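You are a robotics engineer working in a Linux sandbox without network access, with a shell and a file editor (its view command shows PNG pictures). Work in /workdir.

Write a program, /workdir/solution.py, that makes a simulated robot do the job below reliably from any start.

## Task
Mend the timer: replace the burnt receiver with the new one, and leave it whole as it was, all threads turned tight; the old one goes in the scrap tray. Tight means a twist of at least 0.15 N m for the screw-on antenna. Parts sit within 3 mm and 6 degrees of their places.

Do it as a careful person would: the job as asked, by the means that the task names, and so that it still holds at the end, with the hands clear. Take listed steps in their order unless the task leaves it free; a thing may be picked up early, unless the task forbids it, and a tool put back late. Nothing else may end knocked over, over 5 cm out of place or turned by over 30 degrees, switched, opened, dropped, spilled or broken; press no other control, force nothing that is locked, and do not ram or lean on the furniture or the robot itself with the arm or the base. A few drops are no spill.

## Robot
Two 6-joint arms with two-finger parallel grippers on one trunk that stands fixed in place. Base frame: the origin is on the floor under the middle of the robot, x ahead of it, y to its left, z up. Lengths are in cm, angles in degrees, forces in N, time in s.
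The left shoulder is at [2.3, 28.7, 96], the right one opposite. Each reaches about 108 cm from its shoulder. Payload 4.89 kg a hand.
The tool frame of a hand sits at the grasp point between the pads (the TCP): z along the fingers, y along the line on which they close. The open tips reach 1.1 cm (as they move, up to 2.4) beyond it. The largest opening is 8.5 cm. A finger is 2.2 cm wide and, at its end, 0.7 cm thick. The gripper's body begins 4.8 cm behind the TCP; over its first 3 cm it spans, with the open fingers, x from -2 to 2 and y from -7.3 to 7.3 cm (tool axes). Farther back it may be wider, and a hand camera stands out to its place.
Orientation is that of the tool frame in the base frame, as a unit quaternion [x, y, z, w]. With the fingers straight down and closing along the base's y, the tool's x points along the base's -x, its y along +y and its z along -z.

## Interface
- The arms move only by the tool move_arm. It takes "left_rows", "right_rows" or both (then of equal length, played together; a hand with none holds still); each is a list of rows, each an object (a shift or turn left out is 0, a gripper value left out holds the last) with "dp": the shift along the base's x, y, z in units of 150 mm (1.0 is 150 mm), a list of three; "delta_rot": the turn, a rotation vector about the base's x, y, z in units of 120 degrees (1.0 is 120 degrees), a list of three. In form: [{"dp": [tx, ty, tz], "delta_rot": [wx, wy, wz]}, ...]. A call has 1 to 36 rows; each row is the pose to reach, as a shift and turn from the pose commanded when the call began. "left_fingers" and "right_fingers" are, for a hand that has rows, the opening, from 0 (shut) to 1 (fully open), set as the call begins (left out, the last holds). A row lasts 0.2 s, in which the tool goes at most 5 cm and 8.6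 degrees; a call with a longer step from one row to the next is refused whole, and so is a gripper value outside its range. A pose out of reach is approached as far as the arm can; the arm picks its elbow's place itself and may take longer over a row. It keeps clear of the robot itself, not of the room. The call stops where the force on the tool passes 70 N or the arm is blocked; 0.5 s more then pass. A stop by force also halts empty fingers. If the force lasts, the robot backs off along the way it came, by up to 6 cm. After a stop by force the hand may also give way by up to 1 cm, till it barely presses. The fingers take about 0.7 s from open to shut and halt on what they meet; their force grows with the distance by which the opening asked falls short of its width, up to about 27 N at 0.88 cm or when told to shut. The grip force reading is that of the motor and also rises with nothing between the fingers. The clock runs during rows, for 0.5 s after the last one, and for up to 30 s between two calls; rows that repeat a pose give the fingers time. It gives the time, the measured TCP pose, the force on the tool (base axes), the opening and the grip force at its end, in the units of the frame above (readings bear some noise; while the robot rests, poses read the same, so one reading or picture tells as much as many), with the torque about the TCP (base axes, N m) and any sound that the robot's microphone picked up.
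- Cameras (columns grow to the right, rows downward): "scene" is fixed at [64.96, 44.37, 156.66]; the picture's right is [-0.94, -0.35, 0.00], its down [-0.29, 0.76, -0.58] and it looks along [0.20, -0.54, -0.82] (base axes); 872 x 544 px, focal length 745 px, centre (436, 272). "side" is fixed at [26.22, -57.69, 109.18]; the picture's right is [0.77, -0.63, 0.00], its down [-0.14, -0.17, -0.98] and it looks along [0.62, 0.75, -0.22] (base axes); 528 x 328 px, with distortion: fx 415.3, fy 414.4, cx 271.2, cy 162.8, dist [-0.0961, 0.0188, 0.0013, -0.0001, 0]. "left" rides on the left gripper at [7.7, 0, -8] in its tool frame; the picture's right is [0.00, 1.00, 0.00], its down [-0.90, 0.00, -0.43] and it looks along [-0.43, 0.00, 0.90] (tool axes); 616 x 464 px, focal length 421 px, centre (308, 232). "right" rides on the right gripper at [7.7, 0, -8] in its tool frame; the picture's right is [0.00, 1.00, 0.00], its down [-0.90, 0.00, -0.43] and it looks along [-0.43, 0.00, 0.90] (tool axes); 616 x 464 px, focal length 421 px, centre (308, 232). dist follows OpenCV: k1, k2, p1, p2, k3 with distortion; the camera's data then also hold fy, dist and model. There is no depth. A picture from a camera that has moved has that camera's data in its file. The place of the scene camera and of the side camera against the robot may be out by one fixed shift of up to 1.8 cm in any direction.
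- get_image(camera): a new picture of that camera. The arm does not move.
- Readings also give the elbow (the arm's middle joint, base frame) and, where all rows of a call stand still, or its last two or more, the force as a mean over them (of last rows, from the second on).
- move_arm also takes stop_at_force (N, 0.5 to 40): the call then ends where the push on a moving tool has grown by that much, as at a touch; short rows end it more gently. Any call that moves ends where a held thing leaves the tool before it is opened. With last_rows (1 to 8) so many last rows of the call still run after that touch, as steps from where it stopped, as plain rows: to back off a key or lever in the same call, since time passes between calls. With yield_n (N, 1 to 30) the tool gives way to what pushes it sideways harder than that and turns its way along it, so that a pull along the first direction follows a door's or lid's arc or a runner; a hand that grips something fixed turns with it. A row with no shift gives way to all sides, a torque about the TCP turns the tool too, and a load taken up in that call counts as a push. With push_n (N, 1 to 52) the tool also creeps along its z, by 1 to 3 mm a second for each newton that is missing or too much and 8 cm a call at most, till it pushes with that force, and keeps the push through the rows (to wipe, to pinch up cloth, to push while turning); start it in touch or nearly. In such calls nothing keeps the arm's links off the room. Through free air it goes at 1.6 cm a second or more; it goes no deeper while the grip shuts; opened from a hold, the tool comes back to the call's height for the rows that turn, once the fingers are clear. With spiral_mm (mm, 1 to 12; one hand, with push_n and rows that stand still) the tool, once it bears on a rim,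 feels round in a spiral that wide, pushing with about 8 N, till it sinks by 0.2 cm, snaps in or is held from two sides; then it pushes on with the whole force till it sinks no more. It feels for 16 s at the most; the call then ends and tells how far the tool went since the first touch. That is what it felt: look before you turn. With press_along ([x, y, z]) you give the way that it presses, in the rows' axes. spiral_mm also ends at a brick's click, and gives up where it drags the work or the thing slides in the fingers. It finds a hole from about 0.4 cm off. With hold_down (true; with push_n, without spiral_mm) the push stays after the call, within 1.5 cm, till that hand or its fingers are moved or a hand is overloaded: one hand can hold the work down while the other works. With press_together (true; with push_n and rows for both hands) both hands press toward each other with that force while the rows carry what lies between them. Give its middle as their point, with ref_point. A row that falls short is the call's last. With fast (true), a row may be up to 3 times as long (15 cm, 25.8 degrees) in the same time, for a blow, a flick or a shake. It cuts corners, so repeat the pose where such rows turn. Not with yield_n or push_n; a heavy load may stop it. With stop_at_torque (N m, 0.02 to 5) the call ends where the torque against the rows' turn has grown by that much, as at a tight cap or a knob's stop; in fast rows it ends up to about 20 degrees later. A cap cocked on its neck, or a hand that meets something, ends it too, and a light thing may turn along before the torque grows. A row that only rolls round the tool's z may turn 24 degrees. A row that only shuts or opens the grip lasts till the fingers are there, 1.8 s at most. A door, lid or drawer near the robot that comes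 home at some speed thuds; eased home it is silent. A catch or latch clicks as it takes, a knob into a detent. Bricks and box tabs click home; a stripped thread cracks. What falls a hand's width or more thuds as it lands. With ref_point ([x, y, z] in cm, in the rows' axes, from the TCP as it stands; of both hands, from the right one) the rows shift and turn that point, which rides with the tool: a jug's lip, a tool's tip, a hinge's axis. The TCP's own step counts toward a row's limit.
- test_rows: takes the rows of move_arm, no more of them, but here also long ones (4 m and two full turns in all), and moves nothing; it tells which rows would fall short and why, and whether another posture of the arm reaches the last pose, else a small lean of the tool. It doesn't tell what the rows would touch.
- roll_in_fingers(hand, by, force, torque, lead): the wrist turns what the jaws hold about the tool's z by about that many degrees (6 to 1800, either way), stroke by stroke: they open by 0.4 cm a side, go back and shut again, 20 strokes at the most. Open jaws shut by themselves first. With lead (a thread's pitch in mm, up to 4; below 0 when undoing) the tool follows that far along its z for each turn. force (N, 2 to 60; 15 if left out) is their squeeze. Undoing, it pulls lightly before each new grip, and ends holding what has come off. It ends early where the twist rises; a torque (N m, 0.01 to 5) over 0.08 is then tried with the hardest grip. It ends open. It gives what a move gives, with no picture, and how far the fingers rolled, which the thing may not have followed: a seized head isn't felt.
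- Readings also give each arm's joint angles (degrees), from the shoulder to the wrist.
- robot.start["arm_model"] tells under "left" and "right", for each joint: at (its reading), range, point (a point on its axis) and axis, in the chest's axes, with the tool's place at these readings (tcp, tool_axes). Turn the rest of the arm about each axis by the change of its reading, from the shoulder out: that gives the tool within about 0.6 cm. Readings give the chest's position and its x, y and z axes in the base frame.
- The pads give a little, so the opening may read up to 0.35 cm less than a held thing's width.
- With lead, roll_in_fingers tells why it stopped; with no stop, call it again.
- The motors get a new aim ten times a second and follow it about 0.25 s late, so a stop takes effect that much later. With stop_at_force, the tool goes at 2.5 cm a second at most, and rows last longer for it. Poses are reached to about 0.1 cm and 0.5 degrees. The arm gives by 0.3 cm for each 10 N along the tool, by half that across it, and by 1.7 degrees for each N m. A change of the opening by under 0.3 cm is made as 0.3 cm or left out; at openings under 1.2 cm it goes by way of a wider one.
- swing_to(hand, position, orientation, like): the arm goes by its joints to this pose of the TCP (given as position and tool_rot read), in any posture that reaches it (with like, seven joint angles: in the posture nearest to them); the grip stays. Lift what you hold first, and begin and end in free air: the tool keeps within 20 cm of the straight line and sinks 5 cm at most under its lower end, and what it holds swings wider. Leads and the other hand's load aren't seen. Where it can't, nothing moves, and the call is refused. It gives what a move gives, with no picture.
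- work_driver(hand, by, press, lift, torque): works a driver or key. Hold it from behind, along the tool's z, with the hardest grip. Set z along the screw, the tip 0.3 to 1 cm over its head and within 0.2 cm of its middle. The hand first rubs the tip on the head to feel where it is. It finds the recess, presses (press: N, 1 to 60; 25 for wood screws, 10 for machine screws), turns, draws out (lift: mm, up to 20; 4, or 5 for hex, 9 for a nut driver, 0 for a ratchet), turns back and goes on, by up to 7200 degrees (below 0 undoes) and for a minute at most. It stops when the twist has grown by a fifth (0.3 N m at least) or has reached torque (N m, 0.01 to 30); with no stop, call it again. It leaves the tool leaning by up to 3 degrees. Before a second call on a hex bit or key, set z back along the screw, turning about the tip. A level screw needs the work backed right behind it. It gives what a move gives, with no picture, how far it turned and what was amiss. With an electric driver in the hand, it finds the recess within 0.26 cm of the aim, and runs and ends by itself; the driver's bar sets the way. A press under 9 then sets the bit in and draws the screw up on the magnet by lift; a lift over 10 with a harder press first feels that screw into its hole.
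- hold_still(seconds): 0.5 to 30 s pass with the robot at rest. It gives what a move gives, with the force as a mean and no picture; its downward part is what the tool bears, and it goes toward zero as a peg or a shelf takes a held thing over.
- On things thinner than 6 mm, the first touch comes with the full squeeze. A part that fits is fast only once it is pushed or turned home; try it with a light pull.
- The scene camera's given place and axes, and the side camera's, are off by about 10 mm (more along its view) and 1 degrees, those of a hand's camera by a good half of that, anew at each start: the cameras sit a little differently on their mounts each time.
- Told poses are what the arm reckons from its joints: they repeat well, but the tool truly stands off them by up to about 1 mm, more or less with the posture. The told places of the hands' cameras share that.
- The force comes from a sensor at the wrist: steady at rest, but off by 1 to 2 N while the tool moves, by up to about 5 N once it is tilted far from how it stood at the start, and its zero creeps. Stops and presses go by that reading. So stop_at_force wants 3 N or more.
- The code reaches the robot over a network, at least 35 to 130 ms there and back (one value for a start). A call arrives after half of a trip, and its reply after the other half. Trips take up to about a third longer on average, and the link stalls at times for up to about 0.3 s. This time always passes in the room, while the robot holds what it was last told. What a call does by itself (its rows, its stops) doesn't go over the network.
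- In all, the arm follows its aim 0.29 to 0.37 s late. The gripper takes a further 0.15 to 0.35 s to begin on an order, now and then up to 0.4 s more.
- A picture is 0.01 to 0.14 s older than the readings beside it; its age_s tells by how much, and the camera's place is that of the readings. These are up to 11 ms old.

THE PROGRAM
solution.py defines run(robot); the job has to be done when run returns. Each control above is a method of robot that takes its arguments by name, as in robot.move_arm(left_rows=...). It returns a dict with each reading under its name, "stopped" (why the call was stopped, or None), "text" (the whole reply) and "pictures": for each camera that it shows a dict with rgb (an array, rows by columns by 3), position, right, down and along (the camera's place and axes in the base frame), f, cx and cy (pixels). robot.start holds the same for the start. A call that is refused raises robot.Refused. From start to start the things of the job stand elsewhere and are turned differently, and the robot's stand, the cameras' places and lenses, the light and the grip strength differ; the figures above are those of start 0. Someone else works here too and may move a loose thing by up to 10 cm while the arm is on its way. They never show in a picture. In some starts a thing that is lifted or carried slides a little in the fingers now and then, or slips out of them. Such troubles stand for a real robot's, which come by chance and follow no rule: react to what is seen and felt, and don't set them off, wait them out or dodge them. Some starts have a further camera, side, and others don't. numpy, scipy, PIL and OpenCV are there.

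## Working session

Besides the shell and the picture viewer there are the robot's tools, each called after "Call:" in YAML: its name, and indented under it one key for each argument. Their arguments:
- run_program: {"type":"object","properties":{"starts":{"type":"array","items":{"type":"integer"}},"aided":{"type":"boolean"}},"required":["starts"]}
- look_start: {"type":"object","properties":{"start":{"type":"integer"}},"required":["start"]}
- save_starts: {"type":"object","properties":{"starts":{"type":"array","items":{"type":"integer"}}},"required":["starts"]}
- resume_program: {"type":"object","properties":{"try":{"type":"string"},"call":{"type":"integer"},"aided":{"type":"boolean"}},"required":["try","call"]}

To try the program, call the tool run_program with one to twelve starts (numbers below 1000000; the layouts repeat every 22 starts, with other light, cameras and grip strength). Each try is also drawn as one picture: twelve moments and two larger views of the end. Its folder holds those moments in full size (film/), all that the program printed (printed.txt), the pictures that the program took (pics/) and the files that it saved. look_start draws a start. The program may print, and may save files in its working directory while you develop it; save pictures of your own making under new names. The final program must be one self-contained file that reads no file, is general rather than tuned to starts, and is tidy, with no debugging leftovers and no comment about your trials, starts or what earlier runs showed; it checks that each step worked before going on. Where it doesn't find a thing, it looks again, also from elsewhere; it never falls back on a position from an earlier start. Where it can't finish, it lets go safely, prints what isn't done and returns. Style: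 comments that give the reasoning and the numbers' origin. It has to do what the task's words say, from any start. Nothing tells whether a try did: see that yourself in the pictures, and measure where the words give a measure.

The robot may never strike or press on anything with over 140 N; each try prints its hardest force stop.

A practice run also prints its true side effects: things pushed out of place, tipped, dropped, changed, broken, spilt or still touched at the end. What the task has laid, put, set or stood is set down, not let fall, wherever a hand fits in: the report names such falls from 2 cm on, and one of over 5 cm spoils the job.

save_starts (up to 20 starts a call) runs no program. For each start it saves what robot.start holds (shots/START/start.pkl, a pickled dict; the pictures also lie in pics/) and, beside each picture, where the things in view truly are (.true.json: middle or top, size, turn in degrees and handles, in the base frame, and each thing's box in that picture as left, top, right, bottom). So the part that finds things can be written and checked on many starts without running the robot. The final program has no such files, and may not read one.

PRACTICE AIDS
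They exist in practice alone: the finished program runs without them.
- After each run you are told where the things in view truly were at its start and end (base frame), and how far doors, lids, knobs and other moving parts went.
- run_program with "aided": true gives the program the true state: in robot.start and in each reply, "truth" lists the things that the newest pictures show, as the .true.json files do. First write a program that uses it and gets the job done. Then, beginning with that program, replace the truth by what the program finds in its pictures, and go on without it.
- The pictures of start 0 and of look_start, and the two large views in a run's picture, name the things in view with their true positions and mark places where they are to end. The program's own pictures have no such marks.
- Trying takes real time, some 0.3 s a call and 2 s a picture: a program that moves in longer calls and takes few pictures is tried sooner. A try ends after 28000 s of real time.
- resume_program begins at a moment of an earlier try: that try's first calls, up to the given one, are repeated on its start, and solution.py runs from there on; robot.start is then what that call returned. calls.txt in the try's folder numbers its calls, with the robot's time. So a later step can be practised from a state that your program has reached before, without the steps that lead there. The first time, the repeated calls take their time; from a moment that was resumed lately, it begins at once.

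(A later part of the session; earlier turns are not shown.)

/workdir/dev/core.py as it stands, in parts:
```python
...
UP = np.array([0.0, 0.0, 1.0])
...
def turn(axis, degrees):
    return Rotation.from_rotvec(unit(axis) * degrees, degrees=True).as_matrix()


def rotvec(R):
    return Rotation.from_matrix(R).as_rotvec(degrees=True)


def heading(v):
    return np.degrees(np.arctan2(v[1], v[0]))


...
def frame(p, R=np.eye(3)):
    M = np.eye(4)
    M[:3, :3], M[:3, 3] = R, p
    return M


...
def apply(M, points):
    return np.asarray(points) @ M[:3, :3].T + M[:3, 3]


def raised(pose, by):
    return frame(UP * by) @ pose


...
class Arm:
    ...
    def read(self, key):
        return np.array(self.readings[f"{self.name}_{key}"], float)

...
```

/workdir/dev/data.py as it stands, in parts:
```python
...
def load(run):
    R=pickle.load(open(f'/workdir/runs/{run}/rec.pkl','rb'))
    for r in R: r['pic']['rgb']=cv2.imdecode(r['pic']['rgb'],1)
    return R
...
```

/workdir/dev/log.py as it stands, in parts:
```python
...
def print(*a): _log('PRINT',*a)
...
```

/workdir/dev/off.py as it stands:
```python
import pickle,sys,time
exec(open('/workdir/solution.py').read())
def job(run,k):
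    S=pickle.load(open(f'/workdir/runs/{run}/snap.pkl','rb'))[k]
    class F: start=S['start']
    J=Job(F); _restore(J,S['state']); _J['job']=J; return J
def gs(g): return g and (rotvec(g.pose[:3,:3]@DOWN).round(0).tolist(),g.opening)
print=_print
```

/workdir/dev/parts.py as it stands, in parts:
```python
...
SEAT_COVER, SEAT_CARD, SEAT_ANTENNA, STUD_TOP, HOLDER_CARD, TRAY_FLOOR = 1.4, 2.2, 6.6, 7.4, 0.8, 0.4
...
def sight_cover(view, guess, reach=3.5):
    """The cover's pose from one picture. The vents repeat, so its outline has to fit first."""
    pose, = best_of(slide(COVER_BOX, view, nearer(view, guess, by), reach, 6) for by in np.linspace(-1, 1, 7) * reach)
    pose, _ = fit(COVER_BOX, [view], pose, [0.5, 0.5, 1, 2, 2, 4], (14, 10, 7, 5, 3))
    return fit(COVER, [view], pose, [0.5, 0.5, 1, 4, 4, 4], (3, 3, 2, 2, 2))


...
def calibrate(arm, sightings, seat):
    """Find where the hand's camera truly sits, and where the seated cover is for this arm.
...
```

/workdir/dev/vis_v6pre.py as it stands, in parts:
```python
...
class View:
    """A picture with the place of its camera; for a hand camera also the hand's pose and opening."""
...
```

```bash
cd /workdir/runs; grep -v '^    [lr] #' 029_start84/log.txt | grep -v '^   pic' | cut -c1-200 | awk '/STEP antenna_on/{f=1} f' | head -120
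```

```text
STEP antenna_on [] snap 8 call 174
   track antenna at [ 90.09 -16.59  76.01] yaw 0.3 tilt 0.0 ERR [-0.21  0.11  0.01] dyaw 31.3 truetilt 0 share 0.80 0.0s
   track antenna at [ 90.12 -16.56  76.01] yaw 0.2 tilt 0.0 ERR [-0.18  0.14  0.01] dyaw 31.2 truetilt 0 share 0.89 0.0s
   track antenna at [ 90.13 -16.56  76.02] yaw 0.1 tilt 0.0 ERR [-0.17  0.14  0.02] dyaw 31.1 truetilt 0 share 0.71 0.0s
   take right hold [-0.01  0.    0.61] grip [0. 0. 0.] 4.6 share 0.00 0.0s
   measure_hold hold [-0.01  0.    0.61] antenna at [87.22  0.11 87.66] yaw 0.2 tilt 2.8 ERR [-0.18  0.01 -0.04] dyaw 32.2 truetilt 3 share 0.13 0.1s
   measure_hold hold [-0.01  0.    0.61] antenna at [87.24  0.14 84.81] yaw 0.3 tilt 0.5 ERR [-0.26  0.04  0.01] dyaw 32.3 truetilt 0 share 0.22 0.2s
  !! antenna_on Astray the antenna is not tight on its seat share 0.89
PRINT Again, since the antenna is not tight on its seat.
STEP antenna_on [] snap 9 call 364
STEP find ['antenna'] snap 9 call 364
   inspect antenna spot [83.31  1.7  75.45] -> share 0.98 at [87.5  -0.02 82.65] z [-0.01  0.01  1.  ] share 0.98 10.0s
   find antenna at [87.5  -0.02 82.64] yaw -28.0 tilt 0.8 ERR [ 0.   -0.02  0.04] dyaw -45.0 truetilt 0 share 0.98 10.1s
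   track antenna at [87.27  0.16 82.64] yaw -28.0 tilt 0.8 ERR [-0.23  0.16  0.04] dyaw 45.0 truetilt 0 share 0.98 0.0s
   take right hold [-0.01  0.    0.22] grip [0. 0. 0.] 4.6 share 0.00 0.0s
   measure_hold hold [-0.01  0.    0.22] antenna at [87.19  0.11 87.73] yaw 0.4 tilt 3.1 ERR [0.19 0.01 0.03] dyaw 13.4 truetilt 3 share 0.21 0.1s
   measure_hold hold [-0.01  0.    0.22] antenna at [87.19  0.09 84.72] yaw 0.5 tilt 0.2 ERR [ 0.19 -0.01  0.02] dyaw 13.5 truetilt 0 share 0.21 0.1s
  !! antenna_on Astray the fingers did not shut on the antenna share 0.98
PRINT Again, since the fingers did not shut on the antenna.
STEP antenna_on [] snap 10 call 442
STEP find ['antenna'] snap 10 call 442
   inspect antenna spot [83.38  1.63 75.45] -> share 0.00 at [85.7  -1.13 76.73] z [-0.05  0.99  0.16] share 0.48 9.3s
   inspect antenna spot [77.77 -1.19 75.45] -> share 0.50 at [77.5  -0.21 76.06] z [ 0.32 -0.87 -0.39] share 0.50 8.9s
   inspect antenna spot [77.24  2.55 75.45] -> share 0.78 at [77.66 -0.37 76.58] z [ 0.31 -0.88 -0.36] share 0.78 9.5s
   find antenna at [77.66 -0.36 76.58] yaw -70.2 tilt 111.1 ERR [-0.04 -0.06 -0.02] dyaw -31.2 truetilt 111 share 0.78 27.9s
   rests 24 of 48 share 0.00 0.8s
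   rests 40 of 48 share 0.00 3.3s
   track antenna at [77.7  -0.34 76.59] yaw -69.3 tilt 111.1 ERR [ 0.   -0.04 -0.01] dyaw -30.3 truetilt 111 share 0.63 0.0s
   track antenna at [77.73 -0.31 76.59] yaw -68.7 tilt 111.1 ERR [ 0.03 -0.01 -0.01] dyaw -29.7 truetilt 111 share 0.63 0.0s
   track antenna at [77.7  -0.39 76.59] yaw -69.6 tilt 111.1 ERR [-0.   -0.09 -0.01] dyaw -29.6 truetilt 111 share 0.76 0.0s
   take left hold [-0.06  0.    1.89] grip [166.  -0.  69.] 4.0 share 0.00 0.0s
   measure_hold hold [0.04 0.   1.99] antenna at [ 77.35 -13.94  80.67] yaw 36.7 tilt 90.1 ERR [-0.05  0.06  0.07] dyaw -1.3 truetilt 92 share 0.75 0.2s
   track antenna at [ 77.32 -13.88  75.35] yaw 135.8 tilt 90.0 ERR [ 0.02  0.02 -0.05] dyaw -0.2 truetilt 90 share 0.81 0.0s
   put done share 0.81 0.2s
   rests 24 of 48 share 0.00 0.9s
   track antenna at [ 77.2  -13.54  75.35] yaw 135.8 tilt 90.0 ERR [-0.1   0.36 -0.05] dyaw -0.2 truetilt 90 share 0.87 0.0s
   track antenna at [ 77.17 -13.54  75.35] yaw 136.0 tilt 90.0 ERR [-0.13  0.36 -0.05] dyaw -0.0 truetilt 90 share 0.78 0.0s
   track antenna at [ 77.21 -13.58  75.35] yaw 136.0 tilt 90.0 ERR [-0.09  0.32 -0.05] dyaw 0.0 truetilt 90 share 0.86 0.0s
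   take right hold [ 0.02 -0.    1.86] grip [ 69.  -0. 166.] 4.0 share 0.00 0.0s
   measure_hold hold [ 0.02 -0.    1.86] antenna at [ 77.31 -13.81  80.81] yaw -179.8 tilt 0.6 ERR [-0.99 -0.01 -0.09] dyaw 14.2 truetilt 28 share 0.15 0.2s
  !! track Astray the antenna is not where it was share 0.19
PRINT Again, since the antenna is not where it was.
STEP antenna_on [] snap 11 call 495
STEP find ['antenna'] snap 11 call 495
   inspect antenna spot [ 80.52 -14.34  75.45] -> share 0.59 at [ 80.35 -14.23  74.77] z [ 0.96 -0.25  0.08] share 0.59 9.9s
   inspect antenna spot [77.3   0.93 75.45] -> share 0.41 at [77.84  2.14 74.41] z [ 0.38 -0.92  0.02] share 0.41 8.1s
   inspect antenna spot [ 77.34 -13.79  75.45] -> share 0.56 at [ 80.21 -14.18  74.81] z [ 0.96 -0.24  0.11] share 0.56 7.7s
   inspect antenna spot [87.09 -8.15 75.45] -> share 0.00 at [85.43 -5.14 75.48] z [ 0.06  0.72 -0.69] share 0.53 9.0s
   inspect antenna spot [83.61  1.52 75.45] -> share 0.00 at [85.77 -0.24 76.73] z [-0.16 -0.99  0.  ] share 0.50 9.9s
   find antenna at [ 80.34 -14.22  74.77] yaw 167.8 tilt 85.2 ERR [-0.06  0.08 -0.63] dyaw 1.8 truetilt 90 share 0.59 45.4s
   rests 24 of 48 share 0.00 0.8s
  !! track Astray the antenna is not where it was share 0.54
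PRINT Again, since the antenna is not where it was.
STEP antenna_on [] snap 12 call 546
STEP find ['antenna'] snap 12 call 546
   inspect antenna spot [ 80.51 -14.31  75.45] -> share 0.57 at [ 80.33 -14.22  74.77] z [ 0.97 -0.25  0.08] share 0.57 9.9s
   inspect antenna spot [77.4   0.94 75.45] -> share 0.35 at [77.83  2.14 74.5 ] z [ 0.37 -0.91  0.19] share 0.35 10.4s
   inspect antenna spot [87.09 -8.21 75.45] -> share 0.00 at [85.27 -5.58 75.85] z [-0.03  0.55 -0.83] share 0.55 9.5s
   inspect antenna spot [84.05  2.87 75.45] -> share 0.00 at [86.13  0.11 75.69] z [ 0.41  0.   -0.91] share 0.38 9.4s
   find antenna at [ 80.32 -14.22  74.77] yaw 163.2 tilt 85.5 ERR [-0.08  0.08 -0.63] dyaw -2.8 truetilt 90 share 0.57 40.0s
   rests 24 of 48 share 0.00 0.9s
   track antenna at [ 80.01 -14.33  74.78] yaw 163.8 tilt 85.5 ERR [-0.39 -0.03 -0.62] dyaw -2.2 truetilt 90 share 0.58 0.0s
  !! track Astray the antenna is not where it was share 0.52
PRINT Again, since the antenna is not where it was.
STEP antenna_on [] snap 13 call 592
STEP find ['antenna'] snap 13 call 592
   inspect antenna spot [ 80.49 -14.31  75.45] -> share 0.60 at [ 80.34 -14.22  74.82] z [ 0.97 -0.24  0.07] share 0.60 9.3s
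   inspect antenna spot [77.4   0.96 75.45] -> share 0.43 at [77.88  2.15 74.27] z [ 0.4  -0.92  0.03] share 0.43 9.9s
   inspect antenna spot [86.96 -8.13 75.45] -> share 0.00 at [85.21 -5.77 76.12] z [-0.25  0.68  0.69] share 0.54 6.2s
   inspect antenna spot [83.52  1.76 75.45] -> share 0.00 at [86.59  5.27 76.43] z [-0.89 -0.   -0.45] share 0.36 5.5s
   find antenna at [ 80.33 -14.22  74.82] yaw 168.4 tilt 86.2 ERR [-0.07  0.08 -0.58] dyaw 2.4 truetilt 90 share 0.60 31.6s
   rests 24 of 48 share 0.00 0.7s
   track antenna at [ 80.03 -14.37  74.82] yaw 169.1 tilt 86.2 ERR [-0.37 -0.07 -0.58] dyaw 3.1 truetilt 90 share 0.62 0.0s
   track antenna at [ 80.19 -14.43  74.82] yaw 170.5 tilt 86.2 ERR [-0.21 -0.13 -0.58] dyaw 4.5 truetilt 90 share 0.57 0.0s
  !! track Astray the antenna is not where it was share 0.35
PRINT Again, since the antenna is not where it was.
STEP antenna_on [] snap 14 call 642
STEP find ['antenna'] snap 14 call 642
   inspect antenna spot [ 80.49 -14.29  75.45] -> share 0.57 at [ 80.32 -14.24  74.84] z [ 0.97 -0.23  0.09] share 0.57 9.1s
   inspect antenna spot [77.39  0.99 75.45] -> share 0.39 at [77.85  2.14 74.4 ] z [ 0.39 -0.92  0.03] share 0.39 10.0s
   inspect antenna spot [87.18 -8.2  75.45] -> share 0.00 at [89.66 -6.55 77.48] z [-0.1  -0.09 -0.99] share 0.61 6.5s
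   inspect antenna spot [84.03  2.78 75.45] -> share 0.00 at [86.11  1.14 75.69] z [ 0.41  0.   -0.91] share 0.37 12.2s
   find antenna at [ 80.32 -14.24  74.84] yaw 170.6 tilt 85.0 ERR [-0.08  0.06 -0.56] dyaw 4.6 truetilt 90 share 0.61 38.5s
   rests 24 of 48 share 0.00 0.9s
   track antenna at [ 80.05 -14.35  74.84] yaw 170.9 tilt 85.0 ERR [-0.35 -0.05 -0.56] dyaw 4.9 truetilt 90 share 0.56 0.0s
   track antenna at [ 80.23 -14.42  74.84] yaw 172.2 tilt 85.0 ERR [-0.17 -0.12 -0.56] dyaw 6.2 truetilt 90 share 0.55 0.0s
   track antenna at [ 79.86 -14.46  74.83] yaw 175.1 tilt 85.0 ERR [-0.54 -0.16 -0.57] dyaw 9.1 truetilt 90 share 0.58 0.0s
   take right hold [0.05 0.   2.06] grip [ 0. 55.  0.] 4.0 share 0.00 0.0s
   measure_hold hold [0.07 0.   2.04] antenna at [ 77.29 -13.74  81.52] yaw -89.8 tilt 0.4 ERR [-0.01  0.56 -0.48] dyaw 11.2 truetilt 5 share 0.37 0.1s
  !! track Astray the antenna is not where it was share 0.52
PRINT Again, since the antenna is not where it was.
STEP antenna_on [] snap 15 call 701
STEP find ['antenna'] snap 15 call 701
   inspect antenna spot [ 77.19 -14.31  75.45] -> share 0.46 at [ 77.21 -14.36  75.53] z [0.06 0.07 1.  ] share 0.46 6.5s
   inspect antenna spot [77.32  0.96 75.45] -> share 0.39 at [77.89  2.09 74.33] z [ 0.39 -0.92  0.02] share 0.39 6.8s
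   inspect antenna spot [87.02 -8.16 75.45] -> share 0.00 at [89.58 -6.44 77.48] z [-0.16  0.   -0.99] share 0.68 5.3s
   inspect antenna spot [83.62  1.51 75.45] -> share 0.00 at [86.1  -0.37 75.77] z [ 0.36 -0.61 -0.71] share 0.55 9.3s
   inspect antenna spot [ 77.24 -14.26  75.45] -> share 0.50 at [ 77.19 -14.31  75.6 ] z [0.04 0.04 1.  ] share 0.50 6.6s
   inspect antenna spot [77.43  1.08 75.45] -> share 0.44 at [77.59  2.04 74.49] z [ 0.35 -0.94  0.02] share 0.44 6.1s
   inspect antenna spot [87.82  8.52 75.45] -> share 0.00 at [85.8   7.07 75.66] z [-0.16  0.02 -0.99] share 0.54 6.1s
   inspect antenna spot [ 77.14 -14.42  75.45] -> share 0.49 at [ 77.17 -14.43  75.51] z [0.03 0.1  0.99] share 0.49 6.7s
   inspect antenna spot [77.27  0.74 75.45] -> share 0.42 at [77.56  1.54 75.41] z [ 0.06 -0.76  0.64] share 0.42 9.9s
   inspect antenna spot [86.3  -8.33 75.45] -> share 0.00 at [85.7  -5.88 75.47] z [-0.01  0.99  0.17] share 1.00 10.3s
  !! find Failed the antenna was not found share 1.00
PRINT Stopped, since the antenna was not found. Not done: screwing the antenna tight.
STEP leave [] snap 15 call 815
```

```bash
cd /workdir/dev; cat > cal.py <<'EOF'
exec(open('/workdir/dev/tl.py').read().split("if __name__")[0])
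def sightings_of(run):
    R=[r for r in load(run) if r['tag']=='find_timer']; J=job(run,1); out={}
    tr=next(t for r in R for t in r['truth'] if t['name']=='timer cover' and 'centre' in t)
    true=frame(np.array(tr['centre'])-UP*2.6,turn(UP,tr['yaw']+90))
    for r in R:
        A=next(a for a in J.arms if a.name==r['hand'])
        v=View(r['pic'],A); v.hand,v.width=frame(r['p'],r['R']),r['w']
        keep=A.mount; A.mount=r['mount']
        seen,share=sight_cover(v,true,2.0); out.setdefault(A.name,[]).append((v.hand,np.linalg.inv(v.camera)@seen,share,v)); A.mount=keep
    return J,true,out
if __name__=='__main__':
  for run in sys.argv[1:]:
    J,true,S=sightings_of(run)
    for A in J.able:
        seat,mis=calibrate(A,[s[:2] for s in S[A.name]],true)
        print(run,A.name,'seat err',seat[:3,3]-true[:3,3],'misfit %.2f'%mis,'mount',(np.linalg.inv(A.told_mount)@A.mount)[:3,3],rotvec((np.linalg.inv(A.told_mount)@A.mount)[:3,:3]))
        for hand,seen,share,v in S[A.name]:
            off=np.linalg.inv(seat@frame(UP*5.2))@hand@A.mount@seen@frame(UP*5.2)
            imp=np.linalg.inv(A.told_mount)@np.linalg.inv(hand)@true@np.linalg.inv(seen)
            print('   share %.2f'%share,'res',off[:3,3],rotvec(off[:3,:3]),'dist %.1f'%np.linalg.norm(apply(seen,UP*5.2)),'yaw %.0f'%heading(-hand[:3,0]),'tilt %.0f'%np.degrees(np.arccos(-hand[2,2])),'implied',imp[:3,3],rotvec(imp[:3,:3]))
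EOF
python3 cal.py 029_start84 025_start62; grep -h 'survey' ../runs/02[5-9]_*/log.txt | wc -l
```

```text
029_start84 left seat err [-0.   -0.   -0.02] misfit 0.04 mount [-0.15 -0.03  0.44] [0.22 0.29 0.13]
   share 0.94 res [ 0.04 -0.09 -0.2 ] [-0.04 -0.26 -0.03] dist 38.7 yaw -1 tilt 0 implied [-0.09  0.2   0.2 ] [0.48 0.33 0.13]
   share 0.95 res [ 0.   -0.01 -0.02] [ 0.07  0.21 -0.12] dist 21.8 yaw -67 tilt 12 implied [-0.22 -0.07  0.4 ] [0.08 0.49 0.15]
   share 0.98 res [-0.01  0.02  0.02] [-0.01 -0.01  0.05] dist 20.8 yaw -1 tilt 32 implied [-0.15 -0.01  0.46] [0.24 0.25 0.17]
   share 0.98 res [ 0.02 -0.01 -0.01] [ 0.02 -0.07  0.06] dist 24.0 yaw 44 tilt 7 implied [-0.13  0.02  0.41] [0.29 0.29 0.21]
   share 0.97 res [-0.02  0.01  0.02] [ 0.12 -0.16  0.01] dist 23.0 yaw -2 tilt 5 implied [-0.11  0.06  0.45] [0.38 0.17 0.08]
029_start84 right seat err [0.02 0.01 0.06] misfit 0.05 mount [ 0.21 -0.3  -0.33] [ 0.42 -0.52 -0.06]
   share 0.94 res [ 0.08  0.16 -0.36] [ 0.18 -0.34 -0.05] dist 42.7 yaw -0 tilt 0 implied [ 0.24 -0.05 -0.72] [ 0.76 -0.79  0.08]
   share 0.94 res [-0.   -0.    0.01] [-0.03  0.07 -0.  ] dist 20.8 yaw 65 tilt 12 implied [ 0.29 -0.37 -0.29] [ 0.36 -0.74  0.14]
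   share 0.98 res [ 0.   -0.02  0.01] [-0.03  0.02 -0.09] dist 20.8 yaw -0 tilt 32 implied [ 0.27 -0.37 -0.31] [ 0.4  -0.67  0.07]
   share 0.98 res [-0.01  0.01 -0.02] [-0.03  0.03  0.02] dist 23.7 yaw -45 tilt 6 implied [ 0.23 -0.32 -0.3 ] [ 0.4  -0.64  0.23]
   share 0.97 res [0.01 0.01 0.01] [ 0.17 -0.2   0.08] dist 22.9 yaw -0 tilt 5 implied [ 0.32 -0.28 -0.27] [ 0.61 -0.85  0.18]
025_start62 left seat err [-0.03 -0.02  0.03] misfit 0.04 mount [-0.55 -0.36  0.85] [-0.25 -0.3   0.46]
   share 1.00 res [ 0.08 -0.03 -0.18] [-0.07 -0.14 -0.09] dist 37.9 yaw -0 tilt 0 implied [-0.51 -0.23  0.68] [-0.11 -0.28  0.57]
   share 0.94 res [ 0.01  0.   -0.01] [ 0.11  0.16 -0.02] dist 22.0 yaw -65 tilt 12 implied [-0.52 -0.44  0.86] [-0.42 -0.32  0.64]
   share 0.98 res [-0.01 -0.01  0.02] [-0.07  0.01 -0.09] dist 20.5 yaw -0 tilt 32 implied [-0.52 -0.38  0.91] [-0.25 -0.34  0.57]
   share 0.98 res [ 0.01  0.   -0.02] [ 0.09 -0.1   0.07] dist 23.9 yaw 45 tilt 7 implied [-0.51 -0.28  0.88] [-0.1  -0.42  0.66]
   share 0.97 res [-0.02  0.    0.01] [ 0.13 -0.05  0.05] dist 23.0 yaw -0 tilt 4 implied [-0.45 -0.32  0.91] [-0.2  -0.53  0.59]
025_start62 right seat err [-0.02  0.02  0.05] misfit 0.04 mount [-0.05  0.22 -0.17] [0.4  0.21 0.25]
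   share 0.98 res [ 0.07  0.06 -0.24] [-0.   -0.07 -0.15] dist 40.3 yaw -0 tilt 0 implied [-0.18  0.33 -0.36] [0.47 0.27 0.13]
   share 0.95 res [ 0.   -0.   -0.02] [-0.06 -0.03  0.06] dist 21.8 yaw 65 tilt 12 implied [-0.07  0.18 -0.16] [0.36 0.21 0.34]
   share 0.98 res [-0.   -0.02  0.02] [ 0.01  0.02 -0.07] dist 21.0 yaw 0 tilt 32 implied [-0.07  0.17 -0.12] [0.38 0.25 0.22]
   share 0.98 res [ 0.    0.   -0.02] [-0.07 -0.05 -0.04] dist 23.9 yaw -45 tilt 7 implied [-0.06  0.26 -0.13] [0.48 0.23 0.24]
   share 0.97 res [-0.01  0.02  0.02] [ 0.05 -0.1   0.06] dist 22.9 yaw 0 tilt 4 implied [-0.05  0.24 -0.1 ] [0.49 0.13 0.29]
83
```

```bash
cd /workdir/dev; cat > cal2.py <<'EOF'
exec(open('/workdir/dev/cal.py').read().split("if __name__=='__main__':\n  for run in sys.argv[1:]")[0])
run=sys.argv[1]
J,true,S=sightings_of(run)
seat=raised(J.arms[0].timer,SEAT_COVER)
A=J.arms[1]; A.mount=A.told_mount; sg=[]
for hand,good,sh,v in S[A.name]:
    seen,share=sight_cover(v,seat,2.0 if sg else 5.0)
    loc=np.linalg.inv(v.camera)@seen
    d=np.linalg.inv(good@frame(UP*5.2))@loc@frame(UP*5.2)
    sg.append((hand,loc)); seat,mis=calibrate(A,sg,seat)
    print('share %.2f'%share,'vs good',d[:3,3],rotvec(d[:3,:3]),'seat',seat[:3,3]-true[:3,3],'mis %.2f'%mis)
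EOF
python3 cal2.py 029_start84
python3 - <<'EOF'
import glob,re,numpy as np
for f in sorted(glob.glob('/workdir/runs/02[5-9]_*/log.txt')):
    T=[np.array(m.split(),float) for m in re.findall(r'survey \w+ \d timer \[(.*?)\]',open(f).read())]
    if len(T)==2: 
        d=T[1]-T[0]
        if np.abs(d).max()>.1: print(f,d.round(2))
EOF
```

```text
share 0.71 vs good [ 0.35  0.59 -0.63] [-2.4   1.24 -0.97] seat [ 1.11  1.01 -0.79] mis 0.00
share 0.79 vs good [ 0.    0.61 -0.01] [0.34 0.04 0.07] seat [ 0.28  0.4  -0.13] mis 0.12
share 0.98 vs good [-0. -0. -0.] [ 0.01 -0.    0.  ] seat [-0.31  0.13 -0.67] mis 0.10
share 0.98 vs good [ 0.  0. -0.] [-0.01 -0.01 -0.  ] seat [-0.2   0.29 -0.25] mis 0.17
share 0.97 vs good [ 0.  0. -0.] [-0.01  0.   -0.  ] seat [-0.23  0.26 -0.05] mis 0.13
/workdir/runs/025_start57/log.txt [ 0.13 -0.08  0.06]
/workdir/runs/025_start61/log.txt [-0.23  0.25 -0.01]
/workdir/runs/027_start17/log.txt [0.02 0.03 0.16]
/workdir/runs/028_start71/log.txt [0.01 0.07 0.2 ]
/workdir/runs/028_start76/log.txt [ 0.06  0.06 -0.14]
/workdir/runs/029_start71/log.txt [0.02 0.05 0.14]
/workdir/runs/029_start83/log.txt [-0.25  0.18 -0.05]
/workdir/runs/029_start84/log.txt [-0.23  0.26 -0.02]
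/workdir/runs/029_start87/log.txt [-0.04  0.02 -0.16]
```

```bash
cd /workdir/runs; awk '/#425 /{f=1} f' 029_start84/log.txt | cut -c1-230 | head -32; for r in 029_start83 029_start85; do grep -B12 -A8 '!!' $r/log.txt | cut -c1-200; done
```

```text
    r #425 t725.6 n3 {'top_at_force': 8} p[87.23  0.08 84.79] e[ 0.04 -0.03 -0.01] F[ 0.5 -1.3 -1.9] Mz-0.02 w2.72  
    r #426 t731.5 n26  p[87.17  0.1  87.96] e[-0.02 -0.01  0.05] F[ 0.3 -1.3 -1.8] Mz0.0 w2.72  
   pic 57
   measure_hold hold [-0.01  0.    0.22] antenna at [87.19  0.11 87.73] yaw 0.4 tilt 3.1 ERR [0.19 0.01 0.03] dyaw 13.4 truetilt 3 share 0.21 0.1s
    r #428 t733.8 n7 {'top_at_force': 5} p[87.18  0.09 84.95] e[-0.02 -0.03 -0.  ] F[ 0.4 -1.3 -1.6] Mz0.01 w2.72  
   pic 58
   measure_hold hold [-0.01  0.    0.22] antenna at [87.19  0.09 84.72] yaw 0.5 tilt 0.2 ERR [ 0.19 -0.01  0.02] dyaw 13.5 truetilt 0 share 0.21 0.1s
    r #430 t735.3 n3 {'top_at_force': 5} p[87.22  0.15 84.15] e[0.01 0.01 0.05] F[ 0.1 -1.6 -1.7] Mz0.01 w2.72  
    r #431 t736.9 n7 {'top_at_force': 4} p[87.2   0.15 83.61] e[0.02 0.05 0.66] F[ 0.1 -1.2 -0.3] Mz-0.01 w2.72 stopped in row 5 (right hand): the force on the tool changed by as much as was asked; the commanded pose now l 
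    r #432 t738.3 n4 {'push_n': 10, 'press_along': ''} p[87.2   0.14 83.6 ] e[ 0.   -0.01 -0.01] F[-1.2 -1.4  8.4] Mz0.01 w2.72  
    r #433 t740.3 n4 {'op_at_torque': 0.12} p[87.26  0.14 83.62] e[0.06 0.   0.02] F[-0.2  0.2  9. ] Mz0.01 w2.72  
    r #434 t741.4 n2  p[87.24  0.13 83.62] e[ 0.04 -0.01 -0.28] F[ 2.4 -0.3  4.3] Mz0.0 w2.72  
    r #435 t742.3 n1  p[87.24  0.13 83.61] e[ 0.04 -0.01  0.01] F[-1.5 -1.8 10.3] Mz-0.01 w2.72  
    r #436 t744.0 n1 {'ight_fingers': 0.49} p[87.23  0.12 83.62] e[ 0.03 -0.02  0.02] F[ 0.4 -1.3 -1.3] Mz0.0 w4.2  
    r #437 t744.9 n1  p[87.17  0.08 82.92] e[-0.03 -0.06 -0.68] F[ 0.5 -1.3 -1.5] Mz0.01 w4.2  
    r #438 t745.8 n1 {'ight_fingers': 0.49} p[87.16  0.12 82.91] e[-0.04 -0.02 -0.69] F[ 0.2 -1.3 -1.5] Mz0.01 w4.2  
    r #439 t748.7 n11  p[87.12  0.11 82.83] e[-0.07 -0.   -0.39] F[-0.7  0.1  5.3] Mz-0.1 w4.24  
    r #440 t750.4 n1 {'ight_fingers': 0.0} p[87.12  0.08 83.05] e[-0.07 -0.03 -0.17] F[-0.9 -1.2  7.7] Mz-0.11 w0.56  
    r #441 t752.3 n1 {'ight_fingers': 0.54} p[87.12  0.08 83.05] e[-0.07 -0.03 -0.17] F[ 1.  -1.1 -0.7] Mz0.0 w4.56  
    r #442 t754.1 n5  p[87.19  0.09 87.56] e[-0.   -0.02 -0.66] F[-0.1 -0.7 -1.4] Mz0.0 w4.56  
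  !! antenna_on Astray the fingers did not shut on the antenna share 0.98
PRINT Again, since the fingers did not shut on the antenna.
STEP antenna_on [] snap 10 call 442
STEP find ['antenna'] snap 10 call 442
    r #443 t760.8 n30  p[ 36.   -42.09 107.14] e[-0.01 -0.08 -0.66] F[ 0.4 -1.5 -2. ] Mz-0.01 w4.56  
    l #444 t765.0 n17 {'left_fingers': 1.0} p[83.79  2.11 97.14] e[ 0.03 -0.18 -0.06] F[-0.5  0.6 -1.6] Mz-0.02 w8.52  
   pic 59
    l #446 t767.5 n8 {'left_fingers': 1.0} p[82.12 -0.1  88.59] e[ 0.05 -0.12 -0.09] F[ 0.1  0.7 -0.7] Mz0.0 w8.52  
   pic 60
    l #448 t770.1 n9 {'left_fingers': 1.0} p[84.87  2.98 88.58] e[-0.05 -0.11 -0.09] F[ 0.2  1.3 -1.4] Mz0.0 w8.52  
   pic 61
    l #450 t772.5 n8 {'left_fingers': 1.0} p[82.01  3.1  88.62] e[-0.02 -0.1  -0.06] F[ 0.2  0.9 -0.5] Mz-0.02 w8.52  
    l #156 t286.6 n7 {'top_at_force': 8} p[82.56  4.97 79.53] e[ 0.1  -0.03  0.46] F[-1.3  0.5  0.4] Mz0.01 w5.61 stopped in row 7 (left hand): the force on the tool changed by as much as was asked; t
    l #157 t287.9 n1 {'left_fingers': 0.94} p[82.56  4.97 79.53] e[0. 0. 0.] F[-1.3  0.8  0.3] Mz0.01 w7.99  
    l #158 t289.8 n6  p[82.54  4.96 86.28] e[-0.01 -0.    0.05] F[-0.2  1.4  0.3] Mz-0.03 w7.99  
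    l #159 t293.2 n14 {'left_fingers': 1.0} p[81.05  4.99 94.12] e[ 0.02 -0.01 -0.02] F[ 0.5  1.1 -0.2] Mz-0.03 w8.53  
   pic 39
   cover_on RESULT cover at [82.57  5.01 78.  ] yaw -0.1 tilt 0.3 ERR [0.07 0.01 0.  ] dyaw -0.1 truetilt 0 share 1.00 0.7s
STEP antenna_on [] snap 7 call 160
    l #161 t295.6 n6 {'left_fingers': 0.54} p[76.32 20.18 85.03] e[-0.03 -0.01 -0.  ] F[ 0.4 -0.6  0.8] Mz0.0 w4.59  
   pic 40
   track antenna at [76.33 20.18 75.99] yaw 0.1 tilt 0.0 ERR [ 0.13 -0.02 -0.01] dyaw -16.9 truetilt 0 share 0.84 0.0s
    l #163 t297.0 n3  p[76.31 20.19 82.21] e[-0.02  0.01 -0.03] F[-0.1  1.2  0.7] Mz-0.01 w4.59  
   pic 41
  !! track Astray the antenna is not where it was share 0.05
PRINT Again, since the antenna is not where it was.
STEP antenna_on [] snap 8 call 164
STEP find ['antenna'] snap 8 call 164
    l #165 t298.2 n2  p[76.31 20.2  85.02] e[-0.02  0.02 -0.01] F[-0.8  1.   0.1] Mz-0.03 w4.59  
    l #166 t299.9 n5 {'left_fingers': 1.0} p[76.76 20.2  97.27] e[-0.05 -0.   -0.02] F[-0.4  0.   0.5] Mz0.0 w8.53  
   pic 42
    l #168 t302.6 n9 {'left_fingers': 1.0} p[76.84 24.95 88.29] e[-0.03  0.01 -0.03] F[-0.4 -0.1  0.1] Mz-0.04 w8.53  
   pic 43
    l #140 t255.7 n6 {'left_fingers': 1.0} p[84.64 10.81 87.24] e[ 0.02  0.03 -0.11] F[-0.2  0.7  0.1] Mz0.01 w8.48  
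   pic 33
    l #142 t257.5 n5 {'left_fingers': 1.0} p[81.34  9.95 87.42] e[ 0.04 -0.05 -0.12] F[-1.2  0.8  0. ] Mz-0.02 w8.53  
   pic 34
   measure_board [82.5   9.98 74.1 ] 0.12 share 0.91 0.0s
   new_in RESULT new receiver at [82.56  7.36 78.12] yaw 0.1 tilt 0.6 ERR [ 0.06 -0.04  0.02] dyaw 0.1 truetilt 0 share 0.96 1.0s
STEP cover_on [] snap 6 call 143
    l #144 t261.4 n15 {'left_fingers': 0.94} p[71.53  9.93 85.02] e[ 0.02 -0.02 -0.09] F[-0.5  0.1  1.2] Mz0.01 w7.99  
   pic 35
   track cover at [71.54  9.93 76.72] yaw -0.3 tilt 0.0 ERR [ 0.04 -0.07  0.12] dyaw -0.3 truetilt 0 share 1.00 0.0s
    l #146 t264.4 n10 {'top_at_force': 5} p[71.58  9.94 80.46] e[ 0.06 -0.01  2.15] F[ 0.7 -0.1  2. ] Mz0.0 w7.99 stopped in row 8 (left hand): the force on the tool changed by as much as was asked; t
   pic 36
  !! track Astray the cover is not where it was share 0.00
    l #148 t266.4 n6  p[71.64  9.92 87.13] e[ 0.02 -0.02 -0.03] F[-0.3  0.4 -0.6] Mz0.0 w7.99  
PRINT Again, since the cover is not where it was.
STEP cover_on [] snap 7 call 148
STEP find ['cover'] snap 7 call 148
    l #149 t270.1 n15 {'left_fingers': 1.0} p[72.84 10.09 97.24] e[-0.04  0.02 -0.01] F[ 0.1  0.1 -0.9] Mz-0.02 w8.53  
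   pic 37
    l #151 t272.7 n9 {'left_fingers': 1.0} p[61.73 -2.47 94.15] e[-0.08  0.05 -0.02] F[-0.5  0.5 -0.1] Mz-0.01 w8.53  
   pic 38
```

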